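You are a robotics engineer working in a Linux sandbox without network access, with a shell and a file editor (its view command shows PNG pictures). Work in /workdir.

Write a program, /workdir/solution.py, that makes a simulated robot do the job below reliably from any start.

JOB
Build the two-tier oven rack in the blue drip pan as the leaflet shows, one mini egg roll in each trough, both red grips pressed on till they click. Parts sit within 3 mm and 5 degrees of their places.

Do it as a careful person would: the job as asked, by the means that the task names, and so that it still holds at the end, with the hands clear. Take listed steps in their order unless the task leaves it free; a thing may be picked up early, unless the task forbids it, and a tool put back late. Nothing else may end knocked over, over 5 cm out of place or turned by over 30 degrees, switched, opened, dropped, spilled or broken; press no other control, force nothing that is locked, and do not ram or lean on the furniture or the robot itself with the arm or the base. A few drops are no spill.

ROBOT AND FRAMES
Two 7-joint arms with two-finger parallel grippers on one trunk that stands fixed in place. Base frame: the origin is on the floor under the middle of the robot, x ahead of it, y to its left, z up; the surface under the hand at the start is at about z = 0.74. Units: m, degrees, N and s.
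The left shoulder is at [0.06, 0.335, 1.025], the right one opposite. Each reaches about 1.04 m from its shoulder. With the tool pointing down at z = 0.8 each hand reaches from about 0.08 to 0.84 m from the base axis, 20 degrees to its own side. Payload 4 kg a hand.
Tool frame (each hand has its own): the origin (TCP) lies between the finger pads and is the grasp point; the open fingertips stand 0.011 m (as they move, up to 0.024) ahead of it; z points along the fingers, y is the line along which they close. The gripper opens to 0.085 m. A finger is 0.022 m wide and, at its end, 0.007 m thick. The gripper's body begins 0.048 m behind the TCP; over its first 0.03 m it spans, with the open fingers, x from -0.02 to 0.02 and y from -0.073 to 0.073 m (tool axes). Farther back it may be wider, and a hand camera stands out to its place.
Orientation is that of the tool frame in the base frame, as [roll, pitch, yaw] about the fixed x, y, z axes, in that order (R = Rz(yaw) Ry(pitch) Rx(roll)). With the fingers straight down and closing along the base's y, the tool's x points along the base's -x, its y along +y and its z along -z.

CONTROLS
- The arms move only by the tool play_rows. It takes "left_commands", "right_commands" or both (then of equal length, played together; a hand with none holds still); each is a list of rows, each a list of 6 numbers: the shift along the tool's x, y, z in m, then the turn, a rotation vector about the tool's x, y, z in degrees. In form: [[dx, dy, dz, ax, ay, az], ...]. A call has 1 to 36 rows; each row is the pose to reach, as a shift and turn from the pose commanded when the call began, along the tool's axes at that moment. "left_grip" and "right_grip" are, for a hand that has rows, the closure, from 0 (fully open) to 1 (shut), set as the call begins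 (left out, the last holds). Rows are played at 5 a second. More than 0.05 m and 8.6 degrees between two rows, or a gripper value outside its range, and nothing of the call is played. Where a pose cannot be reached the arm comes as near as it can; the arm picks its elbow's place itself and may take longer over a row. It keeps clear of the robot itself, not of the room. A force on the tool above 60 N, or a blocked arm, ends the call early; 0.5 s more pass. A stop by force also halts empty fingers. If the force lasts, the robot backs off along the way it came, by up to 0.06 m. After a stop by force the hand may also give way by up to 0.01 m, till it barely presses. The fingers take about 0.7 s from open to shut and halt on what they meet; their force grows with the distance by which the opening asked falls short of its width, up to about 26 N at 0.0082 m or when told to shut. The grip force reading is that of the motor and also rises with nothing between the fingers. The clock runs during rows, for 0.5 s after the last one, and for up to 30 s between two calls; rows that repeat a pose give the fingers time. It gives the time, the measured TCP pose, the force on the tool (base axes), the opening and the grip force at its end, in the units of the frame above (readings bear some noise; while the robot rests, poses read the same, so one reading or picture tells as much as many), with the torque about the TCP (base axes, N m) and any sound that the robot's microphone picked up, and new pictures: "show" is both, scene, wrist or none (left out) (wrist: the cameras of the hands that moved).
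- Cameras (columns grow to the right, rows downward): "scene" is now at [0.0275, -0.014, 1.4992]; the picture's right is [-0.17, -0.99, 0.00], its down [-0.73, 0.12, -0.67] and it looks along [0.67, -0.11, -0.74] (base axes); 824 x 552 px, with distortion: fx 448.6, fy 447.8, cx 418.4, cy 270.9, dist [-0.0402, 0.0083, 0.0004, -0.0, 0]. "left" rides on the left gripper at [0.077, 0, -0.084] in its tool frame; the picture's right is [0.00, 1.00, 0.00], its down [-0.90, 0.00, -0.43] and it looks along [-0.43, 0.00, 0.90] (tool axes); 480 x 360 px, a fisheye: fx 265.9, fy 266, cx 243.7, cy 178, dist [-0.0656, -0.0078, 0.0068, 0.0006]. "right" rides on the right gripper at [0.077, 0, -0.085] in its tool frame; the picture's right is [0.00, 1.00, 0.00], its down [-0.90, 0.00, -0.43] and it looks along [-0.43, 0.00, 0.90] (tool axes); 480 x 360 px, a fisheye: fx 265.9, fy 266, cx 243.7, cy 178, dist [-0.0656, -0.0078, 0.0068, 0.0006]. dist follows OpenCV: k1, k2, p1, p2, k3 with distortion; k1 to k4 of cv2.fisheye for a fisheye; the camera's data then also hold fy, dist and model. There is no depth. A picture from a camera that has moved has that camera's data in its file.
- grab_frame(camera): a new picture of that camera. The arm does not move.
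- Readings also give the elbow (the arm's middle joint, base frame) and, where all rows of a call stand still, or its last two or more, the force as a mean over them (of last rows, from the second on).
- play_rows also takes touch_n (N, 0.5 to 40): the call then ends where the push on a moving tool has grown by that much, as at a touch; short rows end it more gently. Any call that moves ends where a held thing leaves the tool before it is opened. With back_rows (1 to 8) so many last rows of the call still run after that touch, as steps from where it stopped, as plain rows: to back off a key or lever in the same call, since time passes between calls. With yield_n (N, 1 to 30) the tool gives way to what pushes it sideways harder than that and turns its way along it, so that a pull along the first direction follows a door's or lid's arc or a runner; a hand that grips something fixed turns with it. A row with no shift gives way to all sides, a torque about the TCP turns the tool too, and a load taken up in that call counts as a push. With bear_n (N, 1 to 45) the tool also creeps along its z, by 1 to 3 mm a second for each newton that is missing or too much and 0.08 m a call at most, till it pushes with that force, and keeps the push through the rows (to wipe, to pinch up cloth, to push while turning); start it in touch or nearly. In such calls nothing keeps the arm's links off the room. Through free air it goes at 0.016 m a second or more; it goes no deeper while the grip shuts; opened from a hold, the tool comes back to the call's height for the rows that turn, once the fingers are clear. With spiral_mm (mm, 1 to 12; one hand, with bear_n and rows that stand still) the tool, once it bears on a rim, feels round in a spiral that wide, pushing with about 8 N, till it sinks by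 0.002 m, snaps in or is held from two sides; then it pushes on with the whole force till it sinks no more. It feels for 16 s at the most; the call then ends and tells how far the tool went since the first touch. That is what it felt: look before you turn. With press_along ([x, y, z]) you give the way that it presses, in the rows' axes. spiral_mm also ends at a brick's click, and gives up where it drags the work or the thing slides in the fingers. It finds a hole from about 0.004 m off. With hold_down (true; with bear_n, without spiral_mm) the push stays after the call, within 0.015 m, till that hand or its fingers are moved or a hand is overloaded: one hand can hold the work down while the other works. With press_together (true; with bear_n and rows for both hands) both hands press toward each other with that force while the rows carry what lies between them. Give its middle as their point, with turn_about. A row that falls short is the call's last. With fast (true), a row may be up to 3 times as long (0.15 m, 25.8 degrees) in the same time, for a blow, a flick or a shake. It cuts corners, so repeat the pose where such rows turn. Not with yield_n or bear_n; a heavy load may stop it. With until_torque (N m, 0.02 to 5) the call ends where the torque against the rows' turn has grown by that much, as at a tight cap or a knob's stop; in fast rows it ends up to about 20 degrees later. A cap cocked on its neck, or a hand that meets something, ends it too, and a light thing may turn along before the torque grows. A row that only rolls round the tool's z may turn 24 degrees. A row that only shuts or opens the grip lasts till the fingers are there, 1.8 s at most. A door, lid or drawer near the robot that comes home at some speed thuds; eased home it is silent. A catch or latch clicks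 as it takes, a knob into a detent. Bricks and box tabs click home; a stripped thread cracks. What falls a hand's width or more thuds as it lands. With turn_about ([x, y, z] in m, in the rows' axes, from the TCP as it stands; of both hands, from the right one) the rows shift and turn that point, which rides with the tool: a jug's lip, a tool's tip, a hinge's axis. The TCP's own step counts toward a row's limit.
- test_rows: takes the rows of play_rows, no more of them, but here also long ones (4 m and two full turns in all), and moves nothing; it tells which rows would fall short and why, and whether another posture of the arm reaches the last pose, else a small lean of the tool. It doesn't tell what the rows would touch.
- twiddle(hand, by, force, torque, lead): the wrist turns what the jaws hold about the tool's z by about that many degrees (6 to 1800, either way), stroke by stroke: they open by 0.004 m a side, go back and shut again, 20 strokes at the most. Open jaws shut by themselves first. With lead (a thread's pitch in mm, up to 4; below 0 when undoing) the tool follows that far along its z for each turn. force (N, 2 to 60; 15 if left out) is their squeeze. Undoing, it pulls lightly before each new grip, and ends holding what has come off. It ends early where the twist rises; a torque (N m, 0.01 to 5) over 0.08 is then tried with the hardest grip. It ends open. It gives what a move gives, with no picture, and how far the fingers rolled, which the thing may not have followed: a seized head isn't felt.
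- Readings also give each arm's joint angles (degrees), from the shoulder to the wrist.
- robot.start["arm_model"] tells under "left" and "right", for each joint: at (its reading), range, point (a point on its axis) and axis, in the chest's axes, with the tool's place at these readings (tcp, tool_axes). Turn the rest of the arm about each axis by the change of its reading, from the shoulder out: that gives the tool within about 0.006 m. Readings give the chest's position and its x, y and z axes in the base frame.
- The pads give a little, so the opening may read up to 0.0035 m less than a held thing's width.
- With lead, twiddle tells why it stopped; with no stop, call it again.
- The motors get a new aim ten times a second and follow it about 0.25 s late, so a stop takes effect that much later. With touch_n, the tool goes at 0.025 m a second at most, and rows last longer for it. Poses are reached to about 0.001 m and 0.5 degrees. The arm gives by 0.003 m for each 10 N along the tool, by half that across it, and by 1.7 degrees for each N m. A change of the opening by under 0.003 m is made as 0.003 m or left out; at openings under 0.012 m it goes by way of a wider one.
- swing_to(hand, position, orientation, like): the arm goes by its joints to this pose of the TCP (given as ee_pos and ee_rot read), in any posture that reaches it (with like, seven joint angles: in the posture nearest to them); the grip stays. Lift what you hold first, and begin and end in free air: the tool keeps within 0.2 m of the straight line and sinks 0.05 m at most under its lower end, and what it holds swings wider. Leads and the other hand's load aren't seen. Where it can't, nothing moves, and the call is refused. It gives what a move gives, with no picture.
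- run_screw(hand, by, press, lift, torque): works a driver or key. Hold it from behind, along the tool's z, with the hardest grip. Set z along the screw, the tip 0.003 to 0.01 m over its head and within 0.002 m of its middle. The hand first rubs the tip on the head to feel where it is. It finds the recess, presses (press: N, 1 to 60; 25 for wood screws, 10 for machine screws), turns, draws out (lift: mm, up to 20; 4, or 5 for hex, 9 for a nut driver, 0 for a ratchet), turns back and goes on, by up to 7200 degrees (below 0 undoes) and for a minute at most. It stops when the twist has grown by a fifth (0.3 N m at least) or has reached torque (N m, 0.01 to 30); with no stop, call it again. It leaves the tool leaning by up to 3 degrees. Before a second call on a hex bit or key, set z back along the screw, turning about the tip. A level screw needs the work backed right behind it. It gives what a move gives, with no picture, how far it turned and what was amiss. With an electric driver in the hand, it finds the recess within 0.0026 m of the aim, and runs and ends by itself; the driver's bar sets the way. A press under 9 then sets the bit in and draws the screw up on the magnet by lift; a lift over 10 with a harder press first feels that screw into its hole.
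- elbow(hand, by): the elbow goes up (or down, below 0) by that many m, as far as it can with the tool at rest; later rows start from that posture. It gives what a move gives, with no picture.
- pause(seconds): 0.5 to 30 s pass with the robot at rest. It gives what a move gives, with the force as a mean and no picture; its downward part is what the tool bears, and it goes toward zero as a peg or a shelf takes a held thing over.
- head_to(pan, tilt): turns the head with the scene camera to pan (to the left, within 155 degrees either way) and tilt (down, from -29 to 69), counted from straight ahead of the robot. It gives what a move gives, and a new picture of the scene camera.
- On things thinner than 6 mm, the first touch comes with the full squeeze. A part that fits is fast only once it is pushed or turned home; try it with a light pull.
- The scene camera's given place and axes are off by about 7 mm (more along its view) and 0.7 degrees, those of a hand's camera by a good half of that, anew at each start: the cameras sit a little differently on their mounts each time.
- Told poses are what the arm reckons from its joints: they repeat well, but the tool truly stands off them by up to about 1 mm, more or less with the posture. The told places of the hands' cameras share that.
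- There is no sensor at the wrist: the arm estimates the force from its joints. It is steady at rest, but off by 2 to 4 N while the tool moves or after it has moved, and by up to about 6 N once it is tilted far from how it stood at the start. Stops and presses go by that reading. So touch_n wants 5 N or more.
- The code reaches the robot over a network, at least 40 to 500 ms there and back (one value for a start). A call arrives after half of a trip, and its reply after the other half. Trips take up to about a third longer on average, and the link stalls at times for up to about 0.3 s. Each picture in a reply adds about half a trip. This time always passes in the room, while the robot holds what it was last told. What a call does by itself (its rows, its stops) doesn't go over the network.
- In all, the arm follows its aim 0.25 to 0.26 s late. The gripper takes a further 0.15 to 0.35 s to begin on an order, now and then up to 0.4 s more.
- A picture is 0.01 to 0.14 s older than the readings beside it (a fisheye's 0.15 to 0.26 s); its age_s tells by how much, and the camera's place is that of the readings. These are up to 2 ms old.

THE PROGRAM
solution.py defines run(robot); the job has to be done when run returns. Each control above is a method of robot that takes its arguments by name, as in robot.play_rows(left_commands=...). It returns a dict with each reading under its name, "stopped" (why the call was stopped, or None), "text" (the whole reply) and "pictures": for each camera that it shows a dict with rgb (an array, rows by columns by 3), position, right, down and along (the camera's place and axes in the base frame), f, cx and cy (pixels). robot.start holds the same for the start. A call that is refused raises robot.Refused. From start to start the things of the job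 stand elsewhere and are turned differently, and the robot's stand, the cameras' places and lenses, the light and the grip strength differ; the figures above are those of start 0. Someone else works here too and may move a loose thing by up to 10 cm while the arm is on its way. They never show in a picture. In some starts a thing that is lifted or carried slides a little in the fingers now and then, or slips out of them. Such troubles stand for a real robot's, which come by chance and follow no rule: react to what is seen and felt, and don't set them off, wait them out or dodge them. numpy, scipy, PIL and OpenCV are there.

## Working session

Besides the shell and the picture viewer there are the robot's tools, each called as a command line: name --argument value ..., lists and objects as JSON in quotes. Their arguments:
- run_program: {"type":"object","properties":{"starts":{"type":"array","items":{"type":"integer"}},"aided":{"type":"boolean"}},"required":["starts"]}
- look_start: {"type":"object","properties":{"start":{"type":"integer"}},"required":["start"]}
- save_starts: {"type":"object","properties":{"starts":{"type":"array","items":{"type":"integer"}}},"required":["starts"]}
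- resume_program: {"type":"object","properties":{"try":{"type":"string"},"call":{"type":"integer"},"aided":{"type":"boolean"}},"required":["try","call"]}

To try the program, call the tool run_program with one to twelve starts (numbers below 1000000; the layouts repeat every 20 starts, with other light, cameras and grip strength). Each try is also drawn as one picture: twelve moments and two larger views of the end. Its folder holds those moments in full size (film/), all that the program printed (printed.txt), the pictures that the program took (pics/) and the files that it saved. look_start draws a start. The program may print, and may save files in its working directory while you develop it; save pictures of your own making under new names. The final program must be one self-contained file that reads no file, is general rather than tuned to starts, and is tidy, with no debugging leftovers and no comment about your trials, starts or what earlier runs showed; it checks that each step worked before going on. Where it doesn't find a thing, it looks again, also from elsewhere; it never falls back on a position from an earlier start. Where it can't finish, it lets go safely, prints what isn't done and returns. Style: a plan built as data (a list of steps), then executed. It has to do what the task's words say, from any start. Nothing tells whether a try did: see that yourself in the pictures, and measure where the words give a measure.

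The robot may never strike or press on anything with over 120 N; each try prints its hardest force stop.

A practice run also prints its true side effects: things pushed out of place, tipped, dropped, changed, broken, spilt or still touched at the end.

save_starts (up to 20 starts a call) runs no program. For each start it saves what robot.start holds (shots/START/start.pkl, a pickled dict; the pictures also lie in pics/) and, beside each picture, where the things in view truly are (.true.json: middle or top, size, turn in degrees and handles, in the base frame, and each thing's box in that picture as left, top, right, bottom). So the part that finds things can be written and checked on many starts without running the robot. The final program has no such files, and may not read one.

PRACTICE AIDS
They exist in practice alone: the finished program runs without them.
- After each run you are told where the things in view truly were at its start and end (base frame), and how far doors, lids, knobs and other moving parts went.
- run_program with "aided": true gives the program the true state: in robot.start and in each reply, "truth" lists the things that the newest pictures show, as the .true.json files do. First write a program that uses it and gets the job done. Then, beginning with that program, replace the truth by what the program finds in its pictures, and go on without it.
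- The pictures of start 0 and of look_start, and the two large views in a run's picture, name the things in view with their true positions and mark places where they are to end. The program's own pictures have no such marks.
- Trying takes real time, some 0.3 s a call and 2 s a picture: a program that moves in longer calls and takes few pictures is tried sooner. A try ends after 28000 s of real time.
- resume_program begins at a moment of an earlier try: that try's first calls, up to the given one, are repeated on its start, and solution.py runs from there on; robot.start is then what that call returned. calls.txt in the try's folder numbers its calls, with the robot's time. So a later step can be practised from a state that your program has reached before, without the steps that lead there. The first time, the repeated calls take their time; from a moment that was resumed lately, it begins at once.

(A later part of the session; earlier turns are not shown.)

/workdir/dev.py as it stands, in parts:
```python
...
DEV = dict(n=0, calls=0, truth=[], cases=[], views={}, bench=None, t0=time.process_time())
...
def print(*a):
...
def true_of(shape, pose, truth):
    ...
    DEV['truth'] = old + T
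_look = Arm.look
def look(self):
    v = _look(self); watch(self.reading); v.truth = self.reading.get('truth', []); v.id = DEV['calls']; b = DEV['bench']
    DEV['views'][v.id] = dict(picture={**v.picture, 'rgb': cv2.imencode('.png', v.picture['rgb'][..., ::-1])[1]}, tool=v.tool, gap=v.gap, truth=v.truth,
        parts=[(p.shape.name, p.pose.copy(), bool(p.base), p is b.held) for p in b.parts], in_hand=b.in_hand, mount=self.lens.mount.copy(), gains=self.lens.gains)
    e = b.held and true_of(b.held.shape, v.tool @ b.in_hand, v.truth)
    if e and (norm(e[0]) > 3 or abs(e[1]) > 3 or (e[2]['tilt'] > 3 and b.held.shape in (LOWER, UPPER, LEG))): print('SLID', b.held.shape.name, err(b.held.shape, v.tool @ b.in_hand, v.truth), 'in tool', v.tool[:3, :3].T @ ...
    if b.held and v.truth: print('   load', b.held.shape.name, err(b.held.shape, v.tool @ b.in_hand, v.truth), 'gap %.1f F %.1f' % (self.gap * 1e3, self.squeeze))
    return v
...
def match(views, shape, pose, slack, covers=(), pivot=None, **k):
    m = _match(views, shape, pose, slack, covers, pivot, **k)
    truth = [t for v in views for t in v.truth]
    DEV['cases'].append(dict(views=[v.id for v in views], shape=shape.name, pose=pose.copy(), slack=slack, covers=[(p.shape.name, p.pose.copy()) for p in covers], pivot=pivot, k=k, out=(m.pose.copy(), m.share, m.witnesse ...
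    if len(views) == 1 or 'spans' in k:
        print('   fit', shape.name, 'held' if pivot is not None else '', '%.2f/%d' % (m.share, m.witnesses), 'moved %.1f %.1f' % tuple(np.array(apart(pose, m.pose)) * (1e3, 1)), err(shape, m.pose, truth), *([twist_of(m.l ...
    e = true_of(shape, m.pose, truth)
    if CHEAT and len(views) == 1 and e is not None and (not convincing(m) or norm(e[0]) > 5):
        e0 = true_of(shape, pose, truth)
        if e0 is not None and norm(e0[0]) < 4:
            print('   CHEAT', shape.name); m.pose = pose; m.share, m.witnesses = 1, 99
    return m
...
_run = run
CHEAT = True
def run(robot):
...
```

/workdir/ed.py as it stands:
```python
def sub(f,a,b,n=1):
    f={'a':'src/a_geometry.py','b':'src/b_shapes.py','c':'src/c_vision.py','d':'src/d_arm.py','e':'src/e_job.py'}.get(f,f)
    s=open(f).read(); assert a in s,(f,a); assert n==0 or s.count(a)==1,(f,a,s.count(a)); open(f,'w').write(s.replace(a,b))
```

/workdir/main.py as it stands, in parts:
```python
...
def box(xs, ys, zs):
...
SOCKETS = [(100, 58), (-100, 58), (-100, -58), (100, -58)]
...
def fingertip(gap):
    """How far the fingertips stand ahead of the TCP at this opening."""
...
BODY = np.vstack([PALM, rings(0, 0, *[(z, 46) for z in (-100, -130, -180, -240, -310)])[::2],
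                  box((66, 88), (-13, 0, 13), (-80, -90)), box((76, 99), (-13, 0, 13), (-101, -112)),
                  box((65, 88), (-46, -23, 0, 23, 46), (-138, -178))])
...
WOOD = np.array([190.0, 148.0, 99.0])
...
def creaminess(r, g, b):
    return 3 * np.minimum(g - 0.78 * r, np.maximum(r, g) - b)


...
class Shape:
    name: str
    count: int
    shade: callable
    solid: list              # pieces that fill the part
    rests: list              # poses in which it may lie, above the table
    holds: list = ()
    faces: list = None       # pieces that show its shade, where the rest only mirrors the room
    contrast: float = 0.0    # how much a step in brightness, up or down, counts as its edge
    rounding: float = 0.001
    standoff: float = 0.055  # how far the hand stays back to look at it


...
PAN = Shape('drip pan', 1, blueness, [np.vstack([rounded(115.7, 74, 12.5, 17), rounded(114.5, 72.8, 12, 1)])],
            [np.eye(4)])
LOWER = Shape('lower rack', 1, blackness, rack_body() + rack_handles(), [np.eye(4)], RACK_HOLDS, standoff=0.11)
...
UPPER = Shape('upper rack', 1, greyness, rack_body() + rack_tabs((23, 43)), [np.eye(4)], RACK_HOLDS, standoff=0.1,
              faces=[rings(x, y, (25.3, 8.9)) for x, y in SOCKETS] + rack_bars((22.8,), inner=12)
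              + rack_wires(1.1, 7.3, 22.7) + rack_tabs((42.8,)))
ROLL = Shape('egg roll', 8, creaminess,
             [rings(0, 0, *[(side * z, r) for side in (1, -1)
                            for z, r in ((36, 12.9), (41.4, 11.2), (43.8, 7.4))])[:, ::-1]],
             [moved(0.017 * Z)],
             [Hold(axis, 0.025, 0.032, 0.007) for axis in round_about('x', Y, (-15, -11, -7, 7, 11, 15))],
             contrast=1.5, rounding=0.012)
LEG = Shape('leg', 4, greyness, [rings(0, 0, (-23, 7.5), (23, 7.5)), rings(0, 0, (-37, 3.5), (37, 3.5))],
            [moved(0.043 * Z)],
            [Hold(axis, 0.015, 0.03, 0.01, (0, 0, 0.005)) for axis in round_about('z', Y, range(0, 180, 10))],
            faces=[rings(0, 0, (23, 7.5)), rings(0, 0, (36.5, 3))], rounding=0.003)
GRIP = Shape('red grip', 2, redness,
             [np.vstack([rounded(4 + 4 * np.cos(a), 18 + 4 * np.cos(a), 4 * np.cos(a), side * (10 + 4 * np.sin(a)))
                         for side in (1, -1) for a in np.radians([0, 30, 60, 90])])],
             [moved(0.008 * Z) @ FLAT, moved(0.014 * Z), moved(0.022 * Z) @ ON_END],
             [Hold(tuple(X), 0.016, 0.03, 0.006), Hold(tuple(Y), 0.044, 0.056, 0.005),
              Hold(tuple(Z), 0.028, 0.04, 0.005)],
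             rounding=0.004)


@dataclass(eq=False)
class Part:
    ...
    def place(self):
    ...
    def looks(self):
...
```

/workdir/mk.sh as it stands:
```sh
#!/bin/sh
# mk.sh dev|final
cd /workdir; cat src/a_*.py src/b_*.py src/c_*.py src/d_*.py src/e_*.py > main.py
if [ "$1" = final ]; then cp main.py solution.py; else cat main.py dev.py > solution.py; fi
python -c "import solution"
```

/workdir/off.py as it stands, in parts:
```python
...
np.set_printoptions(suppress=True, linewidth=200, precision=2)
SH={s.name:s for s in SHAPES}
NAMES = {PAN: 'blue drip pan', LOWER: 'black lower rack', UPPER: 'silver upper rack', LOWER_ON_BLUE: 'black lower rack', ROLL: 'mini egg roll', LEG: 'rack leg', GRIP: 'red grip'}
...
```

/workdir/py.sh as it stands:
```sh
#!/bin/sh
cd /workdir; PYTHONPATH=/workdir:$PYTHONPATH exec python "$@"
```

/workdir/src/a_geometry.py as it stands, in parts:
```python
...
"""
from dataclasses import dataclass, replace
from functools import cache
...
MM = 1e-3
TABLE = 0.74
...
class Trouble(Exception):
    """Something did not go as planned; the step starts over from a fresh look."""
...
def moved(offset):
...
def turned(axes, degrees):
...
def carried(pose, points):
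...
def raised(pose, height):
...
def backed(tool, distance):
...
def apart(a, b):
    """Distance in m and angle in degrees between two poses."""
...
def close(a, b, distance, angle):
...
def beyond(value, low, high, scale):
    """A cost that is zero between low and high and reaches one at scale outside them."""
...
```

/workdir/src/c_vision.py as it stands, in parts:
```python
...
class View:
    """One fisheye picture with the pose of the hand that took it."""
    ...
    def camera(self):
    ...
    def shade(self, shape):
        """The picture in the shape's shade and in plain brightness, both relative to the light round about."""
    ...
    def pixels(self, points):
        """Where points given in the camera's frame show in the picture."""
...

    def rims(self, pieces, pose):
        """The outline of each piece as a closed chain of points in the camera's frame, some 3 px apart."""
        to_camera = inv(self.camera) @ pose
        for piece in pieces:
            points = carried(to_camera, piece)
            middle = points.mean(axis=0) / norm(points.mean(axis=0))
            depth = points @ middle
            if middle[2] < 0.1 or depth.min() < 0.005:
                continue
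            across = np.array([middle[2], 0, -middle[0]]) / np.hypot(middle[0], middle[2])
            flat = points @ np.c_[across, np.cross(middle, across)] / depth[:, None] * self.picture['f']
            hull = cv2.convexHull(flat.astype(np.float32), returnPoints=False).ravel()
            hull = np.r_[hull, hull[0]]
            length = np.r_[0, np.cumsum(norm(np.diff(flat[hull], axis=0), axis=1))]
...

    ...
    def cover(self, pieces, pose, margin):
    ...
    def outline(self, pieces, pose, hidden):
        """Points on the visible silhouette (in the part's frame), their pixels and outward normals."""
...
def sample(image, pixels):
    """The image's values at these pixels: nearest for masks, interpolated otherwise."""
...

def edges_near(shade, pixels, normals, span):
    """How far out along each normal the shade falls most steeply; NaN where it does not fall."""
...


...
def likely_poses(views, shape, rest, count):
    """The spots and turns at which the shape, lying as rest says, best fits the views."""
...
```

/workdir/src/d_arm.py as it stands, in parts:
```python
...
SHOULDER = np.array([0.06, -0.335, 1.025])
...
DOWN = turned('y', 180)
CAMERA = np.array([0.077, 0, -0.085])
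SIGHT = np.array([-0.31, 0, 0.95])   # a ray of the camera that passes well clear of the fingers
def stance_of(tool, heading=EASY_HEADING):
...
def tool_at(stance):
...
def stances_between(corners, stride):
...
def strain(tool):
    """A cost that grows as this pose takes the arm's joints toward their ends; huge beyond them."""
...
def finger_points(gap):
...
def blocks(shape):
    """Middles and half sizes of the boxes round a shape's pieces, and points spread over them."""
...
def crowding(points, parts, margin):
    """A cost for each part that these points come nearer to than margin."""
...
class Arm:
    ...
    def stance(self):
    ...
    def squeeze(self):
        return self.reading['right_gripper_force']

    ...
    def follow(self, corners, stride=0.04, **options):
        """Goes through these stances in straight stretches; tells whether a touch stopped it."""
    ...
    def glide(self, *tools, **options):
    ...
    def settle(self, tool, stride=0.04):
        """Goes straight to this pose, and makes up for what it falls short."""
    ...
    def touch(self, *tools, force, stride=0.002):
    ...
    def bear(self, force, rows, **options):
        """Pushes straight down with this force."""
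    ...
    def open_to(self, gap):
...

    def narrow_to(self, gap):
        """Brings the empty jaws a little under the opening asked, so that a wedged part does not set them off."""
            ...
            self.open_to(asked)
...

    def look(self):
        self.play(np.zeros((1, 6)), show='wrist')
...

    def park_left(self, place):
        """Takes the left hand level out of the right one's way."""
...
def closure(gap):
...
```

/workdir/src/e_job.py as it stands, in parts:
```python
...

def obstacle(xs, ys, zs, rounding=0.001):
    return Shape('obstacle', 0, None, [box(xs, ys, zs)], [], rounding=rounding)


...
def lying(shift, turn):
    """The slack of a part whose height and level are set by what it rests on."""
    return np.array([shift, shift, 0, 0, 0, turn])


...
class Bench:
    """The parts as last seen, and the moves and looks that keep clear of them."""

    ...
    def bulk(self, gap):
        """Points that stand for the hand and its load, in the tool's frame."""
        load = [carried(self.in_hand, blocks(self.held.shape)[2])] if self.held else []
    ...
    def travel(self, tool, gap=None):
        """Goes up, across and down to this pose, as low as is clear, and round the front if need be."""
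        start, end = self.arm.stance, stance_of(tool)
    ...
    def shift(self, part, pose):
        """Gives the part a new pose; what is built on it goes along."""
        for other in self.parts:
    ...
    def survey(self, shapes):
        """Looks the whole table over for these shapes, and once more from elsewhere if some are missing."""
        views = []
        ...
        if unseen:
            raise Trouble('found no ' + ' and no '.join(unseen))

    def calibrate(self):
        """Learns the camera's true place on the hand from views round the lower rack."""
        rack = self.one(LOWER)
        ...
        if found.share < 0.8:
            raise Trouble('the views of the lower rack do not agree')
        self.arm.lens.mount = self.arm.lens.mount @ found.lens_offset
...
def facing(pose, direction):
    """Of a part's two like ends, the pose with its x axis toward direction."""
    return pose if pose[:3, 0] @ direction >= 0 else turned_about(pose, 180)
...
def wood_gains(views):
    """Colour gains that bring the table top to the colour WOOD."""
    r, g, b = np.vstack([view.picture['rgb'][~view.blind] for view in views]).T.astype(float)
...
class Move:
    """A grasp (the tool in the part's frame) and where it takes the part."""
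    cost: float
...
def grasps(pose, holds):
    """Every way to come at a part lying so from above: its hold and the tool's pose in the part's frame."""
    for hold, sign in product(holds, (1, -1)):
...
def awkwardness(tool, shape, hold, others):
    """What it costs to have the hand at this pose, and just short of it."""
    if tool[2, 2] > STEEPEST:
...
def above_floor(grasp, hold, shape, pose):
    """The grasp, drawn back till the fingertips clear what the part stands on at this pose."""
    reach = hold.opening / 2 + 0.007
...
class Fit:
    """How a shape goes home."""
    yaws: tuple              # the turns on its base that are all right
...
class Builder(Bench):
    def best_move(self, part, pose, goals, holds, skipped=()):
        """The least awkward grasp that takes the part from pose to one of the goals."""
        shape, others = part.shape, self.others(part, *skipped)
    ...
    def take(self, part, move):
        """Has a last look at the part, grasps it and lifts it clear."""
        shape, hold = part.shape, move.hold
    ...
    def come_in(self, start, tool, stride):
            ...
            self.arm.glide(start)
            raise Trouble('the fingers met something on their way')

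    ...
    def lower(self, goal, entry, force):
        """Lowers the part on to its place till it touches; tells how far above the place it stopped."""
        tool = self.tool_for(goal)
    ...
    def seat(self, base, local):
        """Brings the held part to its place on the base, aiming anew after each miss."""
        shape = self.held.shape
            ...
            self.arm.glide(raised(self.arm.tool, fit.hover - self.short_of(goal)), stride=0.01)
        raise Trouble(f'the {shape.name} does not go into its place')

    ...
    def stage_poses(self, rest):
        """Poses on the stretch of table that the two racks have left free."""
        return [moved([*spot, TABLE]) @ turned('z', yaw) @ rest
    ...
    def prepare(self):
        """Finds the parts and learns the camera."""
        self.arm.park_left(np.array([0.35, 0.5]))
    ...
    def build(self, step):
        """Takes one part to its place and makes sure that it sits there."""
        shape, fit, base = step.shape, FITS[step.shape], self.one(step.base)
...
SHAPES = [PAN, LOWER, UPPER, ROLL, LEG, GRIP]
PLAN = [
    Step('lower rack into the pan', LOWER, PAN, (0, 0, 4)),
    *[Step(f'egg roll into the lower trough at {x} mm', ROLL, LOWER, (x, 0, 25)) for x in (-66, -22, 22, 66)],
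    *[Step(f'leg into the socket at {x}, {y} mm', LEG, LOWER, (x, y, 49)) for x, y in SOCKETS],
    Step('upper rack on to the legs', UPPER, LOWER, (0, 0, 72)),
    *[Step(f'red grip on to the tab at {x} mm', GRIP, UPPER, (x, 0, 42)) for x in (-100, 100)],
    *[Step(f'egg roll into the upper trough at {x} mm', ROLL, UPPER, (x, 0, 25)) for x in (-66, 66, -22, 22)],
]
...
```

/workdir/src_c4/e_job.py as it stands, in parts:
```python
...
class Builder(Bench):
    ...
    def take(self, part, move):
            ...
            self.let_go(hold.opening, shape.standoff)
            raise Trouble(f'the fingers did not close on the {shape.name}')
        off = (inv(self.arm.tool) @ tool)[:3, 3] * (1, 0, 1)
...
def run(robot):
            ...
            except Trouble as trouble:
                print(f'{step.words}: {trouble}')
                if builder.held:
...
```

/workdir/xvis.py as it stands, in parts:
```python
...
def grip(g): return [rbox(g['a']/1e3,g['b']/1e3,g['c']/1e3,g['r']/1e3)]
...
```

View /workdir/tmp/a.png

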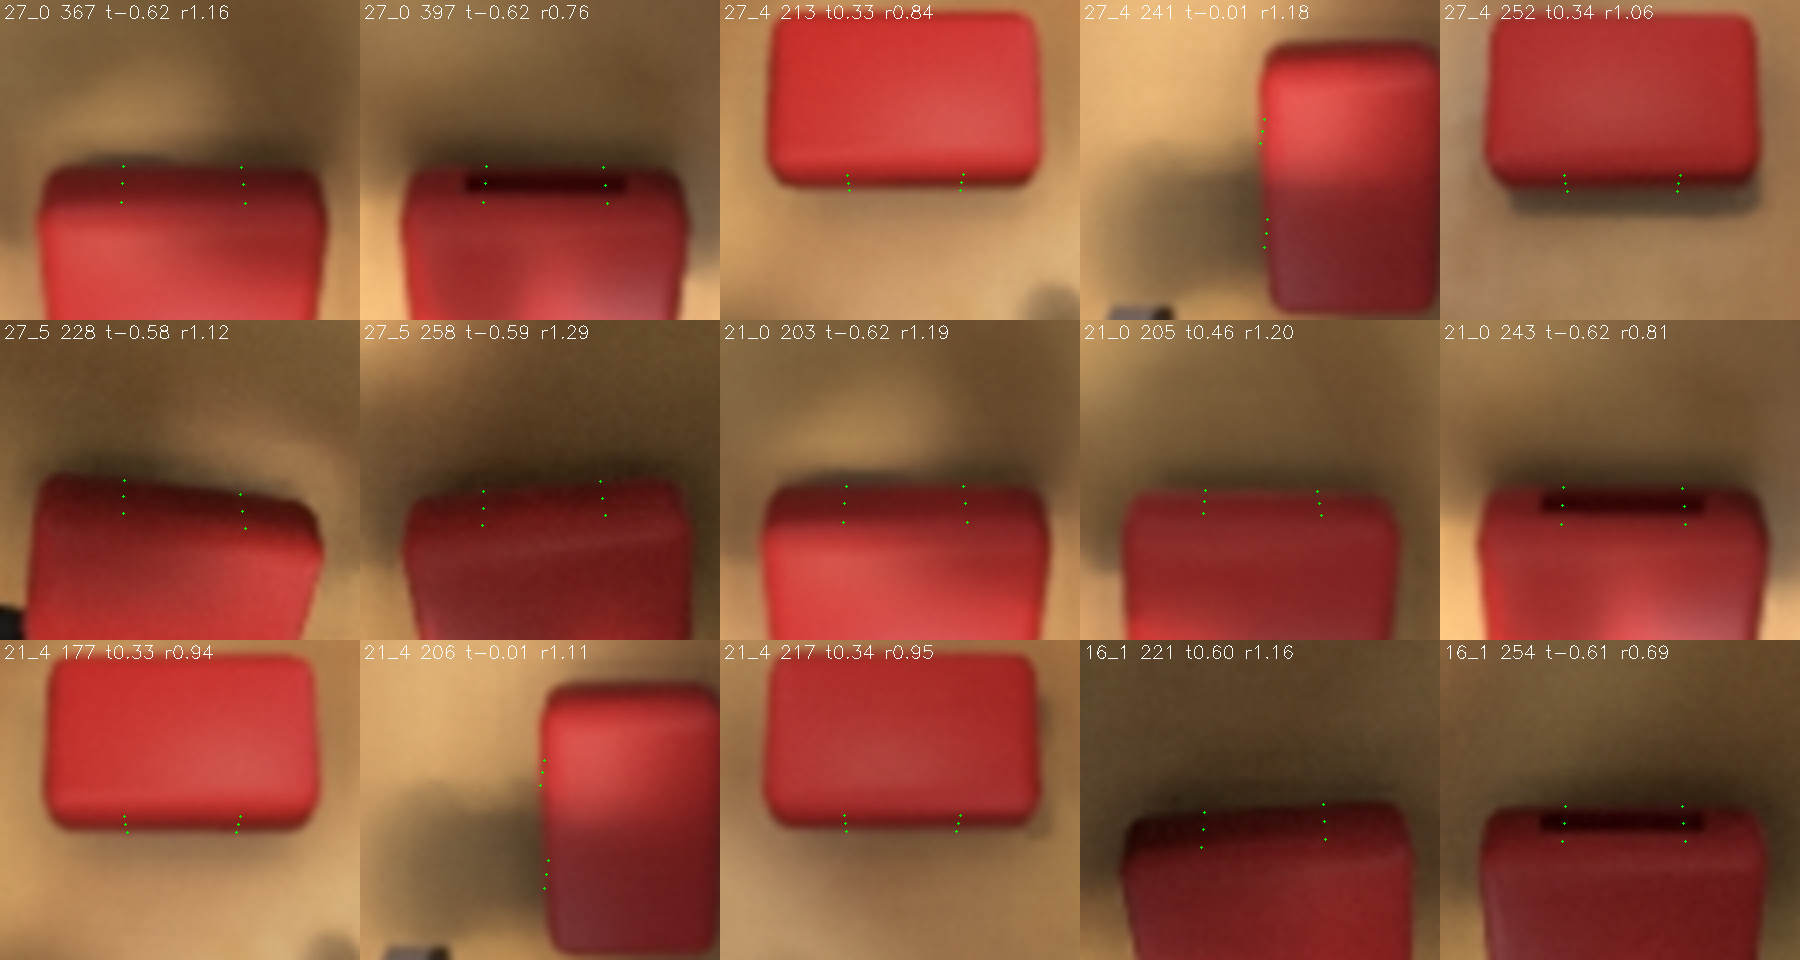

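```bash
cd /workdir; git init -q 2>/dev/null; git add src dev.py off.py >/dev/null 2>&1; git -c user.name=a -c user.email=a@b commit -qm c5a; rm src/e_job.py
cat > src/e_bench.py <<'E'
# ---------------------------------------------------------------- what the robot knows of the table

def obstacle(xs, ys, zs, rounding=0.001):
    return Shape('obstacle', 0, None, [box(xs, ys, zs)], [], rounding=rounding)


TRUNK = Part(obstacle((-200, 130), (-200, 200), (0, 1700), 0.05), np.eye(4))
TABLE_TOP = Part(obstacle((0, 1200), (-1000, 1000), (-100, 0)), moved(TABLE * Z))
LEAFLET = obstacle((0, 200), (-330, 330), (0, 310))
SUPPORTS = {ROLL: obstacle((-72, 72), (-38, 38), (-17, -5)), LEG: obstacle((-25, 25), (-25, 25), (-43, -23), 0.008)}

SURVEYS = [[(-0.1, 0.3, -90), (-0.1, 0.1, -90), (-0.12, -0.1, -90), (-0.03, -0.3, -90), (-0.15, -0.15, -180),
            (-0.1, 0.2, -180)],
           [(-0.05, 0.38, -210), (-0.2, 0.05, -150), (0, 0, -180), (-0.2, -0.35, -150), (0.1, -0.33, -150)]
           ]                             # from the pan's middle, and heading
CALIBRATION = [(-60, 15, 0.3), (-60, -10, 0.19), (-150, 30, 0.2), (-150, -20, 0.24), (-240, -10, 0.19),
               (-240, 15, 0.3)]          # heading, lean and distance
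PERCHES = (0.006, 0.02, 0.036, 0.08, 0.1)   # how far above the table a fallen part may come to rest
FALLEN = np.array([0.01, 0.01, 0.01, 12, 12, 10])


def lying(shift, turn):
    """The slack of a part whose height and level are set by what it rests on."""
    return np.array([shift, shift, 0, 0, 0, turn])


def convincing(found):
    return found.share > 0.6 and found.witnesses > 0


def overlap(part, other):
    middle = carried(part.pose, np.vstack(part.shape.solid)).mean(axis=0, keepdims=True)
    if (part.shape in FRAMES) != (other.shape in FRAMES):
        return part.shape is LEG and crowding(middle, [other], 0.006) > 1
    return norm(part.place - other.place) < 0.02 or crowding(middle, [other], 0.006) > 1


def facing(pose, direction):
    """Of a part's two like ends, the pose with its x axis toward direction."""
    return pose if pose[:3, 0] @ direction >= 0 else pose @ turned('z', 180)


def wood_gains(views):
    """Colour gains that bring the table top to the colour WOOD."""
    r, g, b = np.vstack([view.picture['rgb'][~view.blind] for view in views]).T.astype(float)
    wood = (r > g) & (g > 1.15 * b) & (r > 1.6 * b) & (r > 60)
    return WOOD / np.median([r[wood], g[wood], b[wood]], axis=1)


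class Bench:
    """The parts as last seen, and the moves and looks that keep clear of them."""

    def __init__(self, robot):
        self.arm = Arm(robot)
        self.parts, self.fixtures = [], [TRUNK]
        self.held = self.in_hand = None
        self.middle = np.array([0.58, -0.18, TABLE])
        self.lost_at = {}

    def one(self, shape):
        return next(part for part in self.parts if part.shape is shape)

    def loose(self, shape):
        return [part for part in self.parts if part.shape is shape and not part.base and part is not self.held]

    def missing(self, shape):
        return shape.count - sum(part.shape is shape for part in self.parts)

    def others(self, *skipped):
        return [part for part in self.parts + self.fixtures if part not in (self.held, *skipped)]

    def bulk(self, gap):
        """Points that stand for the hand and its load, in the tool's frame."""
        load = [carried(self.in_hand, blocks(self.held.shape)[2])] if self.held else []
        return np.vstack([finger_points(round(gap, 3)), BODY, *load])

    def travel(self, tool, gap=None):
        """Goes up, across and down to this pose, as low as is clear, and round the front if need be."""
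        start, end = self.arm.stance, stance_of(tool)
        points, others = self.bulk(max(self.arm.gap, gap or 0)), [*self.others(), TABLE_TOP]
        best, lowest = (np.inf, None), max(start[2], end[2])
        for height, detour in product(lowest + np.arange(0, 0.2, 0.015), (0, 1)):
            cost = 15 * (height - lowest) + 0.4 * detour
            if cost > best[0]:
                continue
            across = [np.r_[stance[:2], height, stance[3:]] for stance in (start, end)]
            if detour:
                across[1:1] = [np.r_[self.middle[0] - 0.03, stance[1:]] for stance in across]
            tools = [tool_at(stance) for stance in stances_between([across[0], *across], 0.025)]
            cost += sum(crowding(carried(t, points), others, 0.016) + 3 * (strain(t) > 100) for t in tools)
            best = min(best, (cost, across), key=itemgetter(0))
        self.arm.follow([*best[1], end], **({'right_grip': closure(gap)} if gap else {}))
        self.arm.settle(tool)

    def look(self):
        view = self.arm.look()
        if self.held:
            self.held.pose = view.tool @ self.in_hand
            view.blind |= view.cover(self.held.shape.solid, self.held.pose, 5)
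        return view

    def look_as(self, wish, point, distance):
        """Looks at a point from the side that suits wish(heading, lean, sight), as reach and room allow."""
        def option(angles):
            turn = turned('ZY', angles) @ DOWN
            tool = moved(point - carried(turn, CAMERA + distance * SIGHT)) @ turn
            near = crowding(carried(tool, self.bulk(self.arm.gap)), [*self.others(), TABLE_TOP], 0.02)
            return wish(*angles, turn[:3, :3] @ SIGHT) + strain(tool) + near, tool

        self.travel(min(map(option, product(range(-300, 1, 15), range(-30, 51, 10))), key=itemgetter(0))[1])
        return self.look()

    def look_at(self, point, distance, heading, lean=15):
        return self.look_as(lambda h, l, _: ((h - heading) / 40) ** 2 + ((l - lean) / 25) ** 2, point, distance)

    def covers(self, part):
        return [other for other in self.parts if other not in (part, self.held)
                and other.place[2] > part.place[2] - 0.002 and norm(other.place - part.place) < 0.25]

    def seen(self, part, views, slack):
        """Corrects the part's pose from the views, if it shows there."""
        found = match(views, part.looks, part.pose, slack, self.covers(part))
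        if convincing(found):
            self.shift(part, found.pose)
        return convincing(found)

    def shift(self, part, pose):
        """Gives the part a new pose; what is built on it goes along."""
        for other in self.parts:
            if other.base is part:
                self.shift(other, pose @ inv(part.pose) @ other.pose)
        part.pose = pose

    def relocate(self, part, view, slack):
        """Corrects the part's pose from the view or from another one; where it doesn't show, it is lost."""
        if self.seen(part, [view], slack):
            return
        if self.seen(part, [self.look_at(part.place, 0.24, self.arm.stance[5] + 30)], slack):
            self.travel(view.tool)
            return
        if part.base or part.shape is PAN:
            self.follow_pan()
        else:
            self.lose(part)
        raise Trouble(f'the {part.shape.name} is not where it was')

    def lose(self, part):
        self.parts.remove(part)
        self.lost_at[part.shape] = np.r_[part.place[:2], TABLE]

    def sightings(self, shape, views, lift, slack):
        """Every match of the shape, resting so far above the table, that several views bear out."""
        for rest in shape.rests:
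            part = Part(shape, raised(rest, TABLE + lift))
            for pose in likely_poses(views, part.looks, part.pose, 3 * shape.count + 2):
                covers = [other for other in self.covers(Part(shape, pose)) if other.base]
                found = match(views, part.looks, pose, slack, covers)
                if found.share > 0.75 and found.witnesses > 1 and tone(views, part.looks, found.pose) > part.looks.tone:
                    yield found

    def admit(self, shape, finds):
        for found in sorted(finds, key=lambda found: -found.share):
            part = Part(shape, facing(found.pose, X if shape is ROLL else -Y))
            if self.missing(shape) and not any(overlap(part, other) for other in self.others(*self.fixtures)):
                self.parts.append(part)

    def search(self, shape, views):
        """Puts the loose parts of this shape that the views show in place of those thought to be there."""
        stale = [part for part in self.loose(shape) if sum(view.shows(part.place) for view in views) > 1]
        self.parts = [part for part in self.parts if part not in stale]
        self.admit(shape, self.sightings(shape, views, 0, lying(0.01, 10)))
        if self.missing(shape) and shape in self.lost_at:
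            self.admit(shape, [found for lift in PERCHES for found in self.sightings(shape, views, lift, FALLEN)])

    def survey(self, shapes):
        """Looks the whole table over for these shapes, and once more from elsewhere if some are missing."""
        views = []
        for spots in SURVEYS:
            views += [self.look_at(self.middle + (x, y, 0), 0.36, heading) for x, y, heading in spots]
            self.arm.lens.gains = wood_gains(views)
            for shape in shapes:
                self.search(shape, views)
            if not any(map(self.missing, shapes)):
                return
        unseen = [shape.name for shape in shapes if not self.loose(shape)]
        if unseen:
            raise Trouble('found no ' + ' and no '.join(unseen))

    def find(self, shape):
        """Looks for missing parts of this shape round the spot where one was lost, then everywhere."""
        if shape in self.lost_at:
            distance = 0.33 if shape in FRAMES else 0.27
            self.search(shape, [self.look_at(self.lost_at[shape], distance, heading, lean)
                                for heading, lean in ((-60, 10), (-120, 35), (-180, 0), (-240, 15))])
        if self.missing(shape):
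            self.survey([shape])

    def follow_pan(self):
        """Finds the pan anew and takes what is built in it along."""
        pan = self.one(PAN)
        self.lose(pan)
        try:
            self.find(PAN)
            self.shift(pan, facing(self.one(PAN).pose, pan.pose[:3, 0]))
        finally:
            self.parts = [pan, *[part for part in self.parts if part.shape is not PAN]]

    def calibrate(self):
        """Learns the camera's true place on the hand from views round the lower rack."""
        rack = self.one(LOWER)
        views = [self.look_at(rack.place + 0.02 * Z, distance, heading, lean)
                 for heading, lean, distance in CALIBRATION]
        found = match(views, LOWER, rack.pose, lying(0.01, 5), spans=(14, 10, 8, 6, 4, 3, 2, 2))
        if found.share < 0.85:
            raise Trouble('the views of the lower rack do not agree')
        self.arm.lens.mount = self.arm.lens.mount @ found.lens_offset
        self.arm.lens.slack = np.zeros(6)
        rack.pose = found.pose


E
cat > src/f_job.py <<'E'
# ---------------------------------------------------------------- choosing a grasp

STEEPEST = -0.49             # the tool's z points down by at least this much


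@dataclass
class Move:
    """A grasp (the tool in the part's frame) and where it takes the part."""
    cost: float
    hold: Hold
    grasp: np.ndarray
    goal: np.ndarray


def grasps(pose, holds):
    """Every way to come at a part lying so from above: its hold and the tool's pose in the part's frame."""
    for hold, sign in product(holds, (1, -1)):
        y = sign * pose[:3, :3] @ hold.axis
        if abs(y[2]) < 0.37:
            z = (y[2] * y - Z) / np.sqrt(1 - y[2] ** 2)
            frame = moved(hold.point)
            frame[:3, :3] = pose[:3, :3].T @ np.c_[np.cross(y, z), y, z]
            for lean in range(-50, 61, 5):
                yield hold, backed(frame @ turned('y', lean), fingertip(hold.width) - hold.depth)


def awkwardness(tool, shape, hold, others):
    """What it costs to have the hand at this pose, and just short of it."""
    if tool[2, 2] > STEEPEST:
        return np.inf
    cost = (np.degrees(np.arccos(-tool[2, 2].clip(-1, 1))) / 35) ** 2 + (tool[2, 1] / 0.25) ** 2
    cost += max(strain(tool), strain(backed(tool, shape.standoff)), strain(raised(tool, 0.09)))
    if cost < 100:
        cost += crowding(carried(tool, finger_points(hold.opening)), others, 0.01)
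        cost += crowding(carried(tool, BODY), [*others, TABLE_TOP], 0.025)
    return cost


def above_floor(grasp, hold, shape, pose):
    """The grasp, drawn back till the fingertips clear what the part stands on at this pose."""
    reach = hold.opening / 2 + 0.007
    tips = np.array(list(product((-0.011, 0.011), (-reach, reach), (fingertip(hold.width),))))
    tool = pose @ grasp
    short = Part(shape, pose).bottom + 0.002 - carried(tool, tips)[:, 2].min()
    return backed(grasp, max(0, short) / max(-tool[2, 2], 0.5))


# ---------------------------------------------------------------- handling

@dataclass(frozen=True)
class Step:
    words: str
    action: str
    shape: Shape = None
    base: Shape = None
    offset: tuple = None     # where the part belongs in the base's frame, in mm


@dataclass
class Fit:
    """How a shape goes home."""
    action: str
    yaws: tuple              # the turns on its base that are all right
    entry: float             # how far above its place it first meets the base
    hover: float             # how far above its place it waits for a last look
    within: tuple            # how near its place it has to be seen afterward, in m and degrees


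FITS = {LOWER: Fit('rest', (0, 180), 0.015, 0.11, (0.0015, 1.2)),
        ROLL: Fit('lay', (90,), 0.012, 0.06, (0.0022, 4)),
        LEG: Fit('plug', tuple(range(0, 360, 10)), 0.014, 0.045, (0.003, 5)),
        UPPER: Fit('rest', (0, 180), 0.014, 0.04, (0.003, 2)),
        GRIP: Fit('click', (0, 180), 0.016, 0.04, (0.003, 5))}
DITHER = [(0, 0), (0, 0), (1.5, 0), (-1.5, 0), (0, 1.5), (0, -1.5), (2, 2), (-2, -2), (2, -2), (-2, 2)]
IN_HAND_SLACK = np.array([0.003, 0.0003, 0.003, 0.3, 4, 0.3])
WEDGE_GAP = 0.0254           # asked for from shut, it leaves the jaws a millimetre narrower than a roll


def slack_of(part, shift, turn):
    return lying(shift, 0 if part.shape is LEG and abs(part.pose[2, 2]) > 0.9 else turn)


def in_place(part, goal):
    """Whether the part sits at its goal, either way round."""
    distance, angle = FITS[part.shape].within
    axis = 2 if part.shape is LEG else 0
    return (norm(part.place - goal[:3, 3]) < distance
            and abs(part.pose[:3, axis] @ goal[:3, axis]) > np.cos(np.radians(angle)))


class Builder(Bench):
    def __init__(self, robot):
        super().__init__(robot)
        self.done = {}           # each finished step and its part
        self.vacated = {}        # where the racks lay
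        self.move = self.origin = self.local = None
        self.miss = np.zeros(3)  # how far from its aim the lower rack has come to lie

    def best_move(self, part, pose, goals, holds, skipped=()):
        """The least awkward grasp that takes the part from pose to one of the goals."""
        shape, others = part.shape, self.others(part, *skipped)
        beside = [other for other in others if other.shape is not SUPPORTS.get(shape)]
        starts = []
        for hold, grasp in grasps(pose, holds):
            if min((goal @ grasp)[2, 2] for goal in (goals[0], goals[-1])) < STEEPEST:
                grasp = above_floor(grasp, hold, shape, pose)
                starts.append((awkwardness(pose @ grasp, shape, hold, beside), hold, grasp))
        best = Move(np.inf, None, None, None)
        for cost, hold, grasp in sorted(starts, key=itemgetter(0)):
            if cost >= min(best.cost, 100):
                break
            for goal in goals:
                total = cost + awkwardness(goal @ grasp, shape, hold, others)
                if total < best.cost:
                    best = Move(total, hold, above_floor(grasp, hold, shape, goal), goal)
        return best

    def take(self, part, move):
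        """Has a last look at the part, grasps it and lifts it clear."""
        shape, hold = part.shape, move.hold
        if move.cost > 40:
            raise Trouble(f'the {shape.name} cannot be reached')
        if shape is ROLL:
            self.arm.open_to(0)
        self.travel(backed(part.pose @ move.grasp, shape.standoff), WEDGE_GAP if shape is ROLL else hold.opening)
        self.relocate(part, self.look(), slack_of(part, 0.006, 5))
        tool = part.pose @ move.grasp
        if shape is ROLL:    # wedged between set jaws, it is held without a dent
            self.come_in(raised(tool, 0.022), tool, 0.002)
        else:
            self.come_in(backed(tool, 0.04), tool, 0.005)
            self.arm.open_to(0)
        if not self.gripping(hold):
            self.let_go(hold.opening, shape.standoff)
            raise Trouble(f'the fingers did not close on the {shape.name}')
        self.held, self.move, self.origin = part, move, part.pose
        self.in_hand = moved((inv(self.arm.tool) @ tool)[:3, 3] * (1, 0, 1)) @ inv(move.grasp)
        self.arm.glide(raised(self.arm.aim, 0.035), stride=0.007)

    def come_in(self, start, tool, stride):
        self.arm.settle(start)
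        if self.arm.touch(tool, force=8, stride=stride) and apart(self.arm.tool, tool)[0] > 0.003:
            self.arm.glide(start)
            raise Trouble('the fingers met something on their way')

    def gripping(self, hold):
        return abs(self.arm.gap - hold.width + 0.001) < 0.004

    def let_go(self, gap, distance):
        if self.held:
            self.held.pose = self.arm.tool @ self.in_hand
        self.held = None
        self.arm.open_to(gap)
        self.arm.settle(backed(self.arm.tool, distance))

    def still_held(self, view):
        """Tells whether the part is still in the hand, and corrects its pose there."""
        part, hold = self.held, self.move.hold
        view = View(view.picture, view.tool, view.gap, view.lens)
        if not self.gripping(hold) or part.shape is ROLL and tone([view], ROLL, part.pose) < ROLL.tone:
            self.held = None
            self.lose(part)
            return False
        if part.shape is not LEG:
            found = match([view], part.looks, part.pose, IN_HAND_SLACK,
                          pivot=view.tool @ moved((fingertip(hold.width) - 0.008) * Z))
            if convincing(found) and part.shape is not ROLL:
                part.pose, self.in_hand = found.pose, inv(view.tool) @ found.pose
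        return True

    def tool_for(self, goal):
        return goal @ inv(self.in_hand)

    def short_of(self, goal):
        return (self.arm.tool @ self.in_hand)[2, 3] - goal[2, 3]

    def lower(self, goal, entry, force):
        """Lowers the part on to its place till it touches; tells how far above the place it stopped."""
        tool = self.tool_for(goal)
        self.arm.settle(raised(tool, entry + 0.007))
        for _ in range(2):
            self.arm.touch(raised(tool, -0.003), force=force)
            if self.short_of(goal) < 0.003:
                break
        return self.short_of(goal)

    def lay(self, goal, entry):
        tool = self.tool_for(goal)
        self.arm.settle(raised(tool, entry + 0.015), stride=0.015)
        self.arm.touch(raised(tool, 0.001), force=6, stride=0.004)
        return self.short_of(goal) < 0.005

    def rest(self, goal, entry):
        return self.lower(goal, entry, 7) < 0.003

    def plug(self, goal, entry):
        if self.lower(goal, entry, 8) > 0.007:
            self.arm.bear(8, 3, spiral_mm=6)
        return self.short_of(goal) < 0.007

    def click(self, goal, entry):
        self.arm.heard = ''
        if self.lower(goal, entry, 7) > 0.007:
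            return False
        for force in (17, 23, 30):
            self.arm.bear(force, 10)
            if 'snap' in self.arm.heard or 'click' in self.arm.heard:
                return True
        return False

    def seat(self, base, local):
        """Brings the held part to its place on the base, aiming anew after each miss."""
        shape = self.held.shape
        fit = FITS[shape]
        self.travel(raised(self.tool_for(base.pose @ local), fit.hover))
        for aside in DITHER:
            view = self.look()
            if not self.still_held(view):
                raise Trouble(f'the {shape.name} has slipped out of the hand')
            self.relocate(base, view, lying(0.002, 1))
            goal = base.pose @ moved(np.r_[aside, 0] * MM) @ local
            if getattr(self, fit.action)(goal, fit.entry):
                return
            self.arm.glide(raised(self.arm.tool, fit.hover - self.short_of(goal)), stride=0.01)
        self.set_down(self.origin)
        raise Trouble(f'the {shape.name} does not go into its place')

    def set_down(self, goal):
        part = self.held
        self.travel(raised(self.tool_for(goal), 0.03))
        (self.lay if part.shape is ROLL else self.rest)(goal, 0.005)
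        self.let_go(self.move.hold.opening, part.shape.standoff)
        part.pose = goal

    def stage_poses(self, rest):
        """Poses on the stretch of table that the two racks have left free."""
        spots = np.linspace(self.vacated[LOWER], self.vacated[UPPER], 9)[1::2]
        return [moved([*spot, TABLE]) @ turned('z', yaw) @ rest for spot, yaw in product(spots, range(0, 360, 30))]

    def find_slot(self, grip):
        """Looks at one of the two faces where the grip's slot may be, and turns its pose to suit."""
        def wish(heading, lean, sight):
            return beyond(abs(sight @ grip.pose[:3, 2]), 0.62, 1, 0.05) + ((heading - self.arm.stance[5]) / 200) ** 2

        view = self.look_as(wish, grip.place, 0.17)
        self.relocate(grip, view, lying(0.006, 5))
        if (view.camera[:3, 3] - grip.place) @ grip.pose[:3, 2] > 0:
            grip.pose = grip.pose @ turned('y', 180)
        face = box(range(-2, 3), (-16, -15, 15, 16, *range(-9, 10, 3)), (-14,)).reshape(5, -1, 3)
        red = sample(view.picture['rgb'][..., 0].astype(np.float32),
                     view.pixels(carried(inv(view.camera) @ grip.pose, face)))
        if (red[:, 4:].mean(axis=1) / red[:, :4].min(axis=1)).min() > 0.75:
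            grip.pose = grip.pose @ turned('y', 180)

    def stand_up(self, grip):
        """Turns the grip over, a quarter turn at a time, till it stands on its slot."""
        for _ in range(6):
            self.find_slot(grip)
            if grip.pose[2, 2] > 0.9:
                return
            flat = abs(grip.pose[2, 2]) < 0.7 and abs(grip.pose[2, 0]) > 0.7
            rests = [GRIP.rests[1]] if flat else [GRIP.rests[0], GRIP.rests[0] @ turned('z', 180)]
            goals = [pose for rest in rests for pose in self.stage_poses(rest)]
            move = self.best_move(grip, grip.pose, goals, GRIP.holds[1:] if flat else GRIP.holds)
            if move.cost > 5.5 and flat:
                as_it_lies = GRIP.rests[0] @ turned('z', 180 * (grip.pose[2, 0] > 0))
                ready = min(self.stage_poses(as_it_lies), key=lambda pose: self.best_move(
                    grip, pose, [move.goal] if move.hold else goals, GRIP.holds[1:]).cost)
                if not close(ready, grip.pose, 0.02, 20):
                    move = self.best_move(grip, grip.pose, [ready], GRIP.holds)
            self.take(grip, move)
            self.set_down(move.goal)
        raise Trouble('the red grip does not come to stand on its slot')

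    def fetch(self, step, part):
        """Takes the part up in the way that best suits its place."""
        shape, base = step.shape, self.one(step.base)
        if shape is GRIP:
            self.stand_up(part)
        goals = [base.pose @ moved(np.array(step.offset) * MM) @ turned('z', yaw) for yaw in FITS[shape].yaws]
        move = self.best_move(part, part.pose, goals, shape.holds[:1] if shape is GRIP else shape.holds,
                              [self.one(PAN)])
        self.take(part, move)
        self.local = inv(base.pose) @ move.goal
        if shape in FRAMES and norm(self.origin[:2, 3] - base.place[:2]) > 0.15:
            self.vacated.setdefault(shape, self.origin[:2, 3])

    def prepare(self, _):
        """Finds the parts and learns the camera."""
        self.arm.park_left(np.array([0.35, 0.5]))
        self.parts, self.fixtures = [], [TRUNK]
        self.survey([PAN, LOWER])
        pan = self.one(PAN)
        self.middle = pan.place.copy()
        self.fixtures.append(Part(LEAFLET, moved(self.middle + 0.11 * X) @ turned('y', 25)))
        self.calibrate()
        self.relocate(pan, self.look_at(pan.place, 0.24, -90), lying(0.01, 5))
        self.survey([UPPER, ROLL, GRIP, LEG])
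        self.fixtures += [Part(SUPPORTS[part.shape], part.pose) for part in self.parts if part.shape in SUPPORTS]

    def build(self, step):
        """Takes one part to its place and makes sure that it sits there."""
        shape, base = step.shape, self.one(step.base)
        if self.held and self.still_held(self.look()) and self.local is None:
            self.set_down(self.move.goal)
        if not self.held:
            self.local = None
            if self.missing(shape):
                self.find(shape)
            self.fetch(step, max(self.loose(shape), key=lambda part: (
                norm(part.place - base.place) < 0.15, norm(part.place - SHOULDER))))
        part = self.held
        self.seat(base, moved(-self.miss * (shape is LOWER)) @ self.local)
        self.let_go(self.move.hold.width + 0.007, shape.standoff)
        part.pose = base.pose @ self.local
        view = self.look()
        self.relocate(base, view, lying(0.002, 1))
        self.relocate(part, view, slack_of(part, 0.003, 3))
        if not in_place(part, base.pose @ self.local):
            off = (inv(base.pose) @ part.pose - self.local)[:3, 3]
            if shape is LOWER and norm(off) < 0.003:
                self.miss += off
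            raise Trouble(f'the {shape.name} sits {norm(off) / MM:.1f} mm off its place, or askew')
        if shape in FRAMES:
            part.pose = facing(part.pose, base.pose[:3, 0])
        part.base = base
        return part


# ---------------------------------------------------------------- the job

PLAN = [
    Step('find the parts', 'prepare'),
    Step('lower rack into the pan', 'build', LOWER, PAN, (0, 0, 4)),
    *[Step(f'egg roll into the lower trough at {x} mm', 'build', ROLL, LOWER, (x, 0, 25)) for x in (-66, -22, 22, 66)],
    *[Step(f'leg into the socket at {x}, {y} mm', 'build', LEG, LOWER, (x, y, 49)) for x, y in SOCKETS],
    Step('upper rack on to the legs', 'build', UPPER, LOWER, (0, 0, 72)),
    *[Step(f'red grip on to the tab at {x} mm', 'build', GRIP, UPPER, (x, 0, 42)) for x in (-100, 100)],
    *[Step(f'egg roll into the upper trough at {x} mm', 'build', ROLL, UPPER, (x, 0, 25)) for x in (-66, 66, -22, 22)],
]
TRIES = 6


def run(robot):
    builder, failures = Builder(robot), Counter()
    while (pending := [step for step in PLAN if step not in builder.done]) and failures[pending[0]] < TRIES:
        step = pending[0]
        try:
            builder.done[step] = getattr(builder, step.action)(step)
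            print('done:', step.words)
        except Trouble as trouble:
            failures[step] += 1
            print(f'{step.words}: {trouble}')
    with suppress(Trouble):
        if builder.held:
            builder.set_down(builder.origin)
    with suppress(Trouble):
        builder.travel(tool_at((0.42, -0.4, 1.0, 0, 0, -150)))
    if pending:
        print('not done:', '; '.join(step.words for step in pending))
E
cat > tmp/ed5.py <<'E'
from ed import sub
sub('mk.sh','src/e_*.py','src/e_*.py src/f_*.py')
sub('ed.py',"'e':'src/e_job.py'","'e':'src/e_bench.py','f':'src/f_job.py'")
sub('a','from dataclasses','from collections import Counter\nfrom contextlib import suppress\nfrom dataclasses')
s=open('src/d_arm.py').read(); a=s.index("    def narrow_to"); b=s.index("    def look(self)"); open('src/d_arm.py','w').write(s[:a]+s[b:])
sub('b','np.maximum(r, g) - b)','g - b)')
sub('b','''    rounding: float = 0.001
''','''    tone: float = -np.inf    # the least shade inside its outline, where others share that outline
    rounding: float = 0.001
''')
sub('b','contrast=1.5, rounding=0.012)','contrast=1.5, tone=0.06, rounding=0.012)')
sub('b','''             rounding=0.004)
''','''             rounding=0.004)
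FRAMES = (PAN, LOWER, UPPER)
''')
sub('c','''    def rims(self''','''    def shows(self, point):
        point = carried(inv(self.camera), point)
        return norm(point) < 0.5 and not sample(self.blind, self.pixels(point))

    def rims(self''')
sub('c','''def edges_near(''','''def tone(views, shape, pose):
    """The median of the shape's shade inside its outline."""
    inside = [view.shade(shape)[view.cover(shape.solid, pose, 1) & ~view.blind, 0] for view in views]
    return np.median(np.concatenate([[0], *inside]))


def edges_near(''')
sub('off.py','in SHAPES}','in (PAN,LOWER,UPPER,ROLL,LEG,GRIP)}')
sub('dev.py',"    truth = [t for v in views for t in v.truth]\n    DEV['cases'].append(dict(views=[v.id for v in views],","    for v in views: v.truth, v.id = TAG[id(v.picture)]\n    truth = [t for v in views for t in v.truth]\n    DEV['cases'].append(dict(views=[v.id for v in views],")
sub('dev.py',"v.id = DEV['calls']; b = DEV['bench']","v.id = DEV['calls']; b = DEV['bench']; TAG[id(v.picture)] = (v.truth, v.id)")
sub('dev.py',"_look = Arm.look","TAG = {}\n_look = Arm.look")
sub('dev.py',"CHEAT = True","CHEAT = False")
sub('dev.py',"abs(e[1]) > 3 or","3 < abs(e[1]) < 85 or")
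E
./py.sh tmp/ed5.py; ./mk.sh dev; cat > tmp/x8.py <<'E'
from off import *
P=[];N=[]
for run in('025_start1','025_start4','025_start5','024_start0','021_start3','021_start2','021_start0','016_start1','027_start0','027_start2','027_start4','027_start5'):
    d=load(run)
    for i,r in d['views'].items():
        if not [p for p in r['parts'] if p[3] and p[0]=='egg roll']: continue
        v=view(d,i); pose=v.tool@r['in_hand']; e=true_of(ROLL,pose,v.truth); e=norm(e[0]) if e else 99
        sh=v.shade(ROLL)[v.cover(ROLL.solid,pose,1)&~v.blind,0]
        (P if e<15 else N).append(np.percentile(sh,[20,35,50]))
print(np.percentile(P,[0,2,50],axis=0),np.array(N),sep='\n')
for run in ('027_start0','027_start4','027_start5','021_start0','021_start4','016_start1'):
    d=load(run)
    for c in d['cases']:
        if c['shape']=='red grip' and len(c['views'])==1 and c['pivot'] is None and c['out'][0][2,3]<.8:
            v=view(d,c['views'][0]); p=c['out'][0]; toward=(v.camera[:3,3]-p[:3,3])@p[:3,2]/norm(v.camera[:3,3]-p[:3,3])
            if abs(toward)<.5: continue
            if toward>0: p=p@turned('y',180)
            face = box(range(-2, 3), (-16, -15, 15, 16, *range(-9, 10, 3)), (-14,)).reshape(5, -1, 3)
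            red=sample(v.picture['rgb'][...,0].astype(np.float32),v.pixels(carried(inv(v.camera)@p,face)))
            print('%.2f'%(red[:, 4:].mean(axis=1) / red[:, :4].min(axis=1)).min(),end=' ')
E
./py.sh tmp/x8.py
```

```text
[[0.   0.06 0.11]
 [0.04 0.09 0.13]
 [0.14 0.18 0.2 ]]
[[-0.16 -0.13 -0.1 ]
 [-0.08  0.    0.14]
 [-0.07 -0.01  0.11]
 [-0.08 -0.02  0.07]
 [-0.04  0.01  0.06]
 [-0.17 -0.13 -0.08]
 [-0.2  -0.05  0.19]
 [-0.09 -0.06 -0.02]
 [-0.26 -0.08 -0.02]
 [-0.57 -0.4  -0.25]]
1.07 1.05 1.44 0.62 0.41 0.47 0.98 1.01 1.01 1.06 0.98 1.07 0.98 1.02 1.06 1.02 1.19 0.61 0.06 0.97 0.98 1.00 1.36 1.08 0.50 1.02 bash: git: command not found
```

```bash
cd /workdir; cat > tmp/ed6.py <<'E'
from ed import sub
sub('c','"""The median of the shape\'s shade inside its outline."""','"""The shade that two thirds of the area inside the shape\'s outline have at least."""')
sub('c','np.median(np.concatenate([[0], *inside]))','np.percentile(np.concatenate([[0], *inside]), 33)')
sub('b','tone=0.06','tone=0.035')
sub('f','.min() > 0.75:','.min() > 0.8:')
E
./py.sh tmp/ed6.py; ./mk.sh dev
```

```text
(no output)
```

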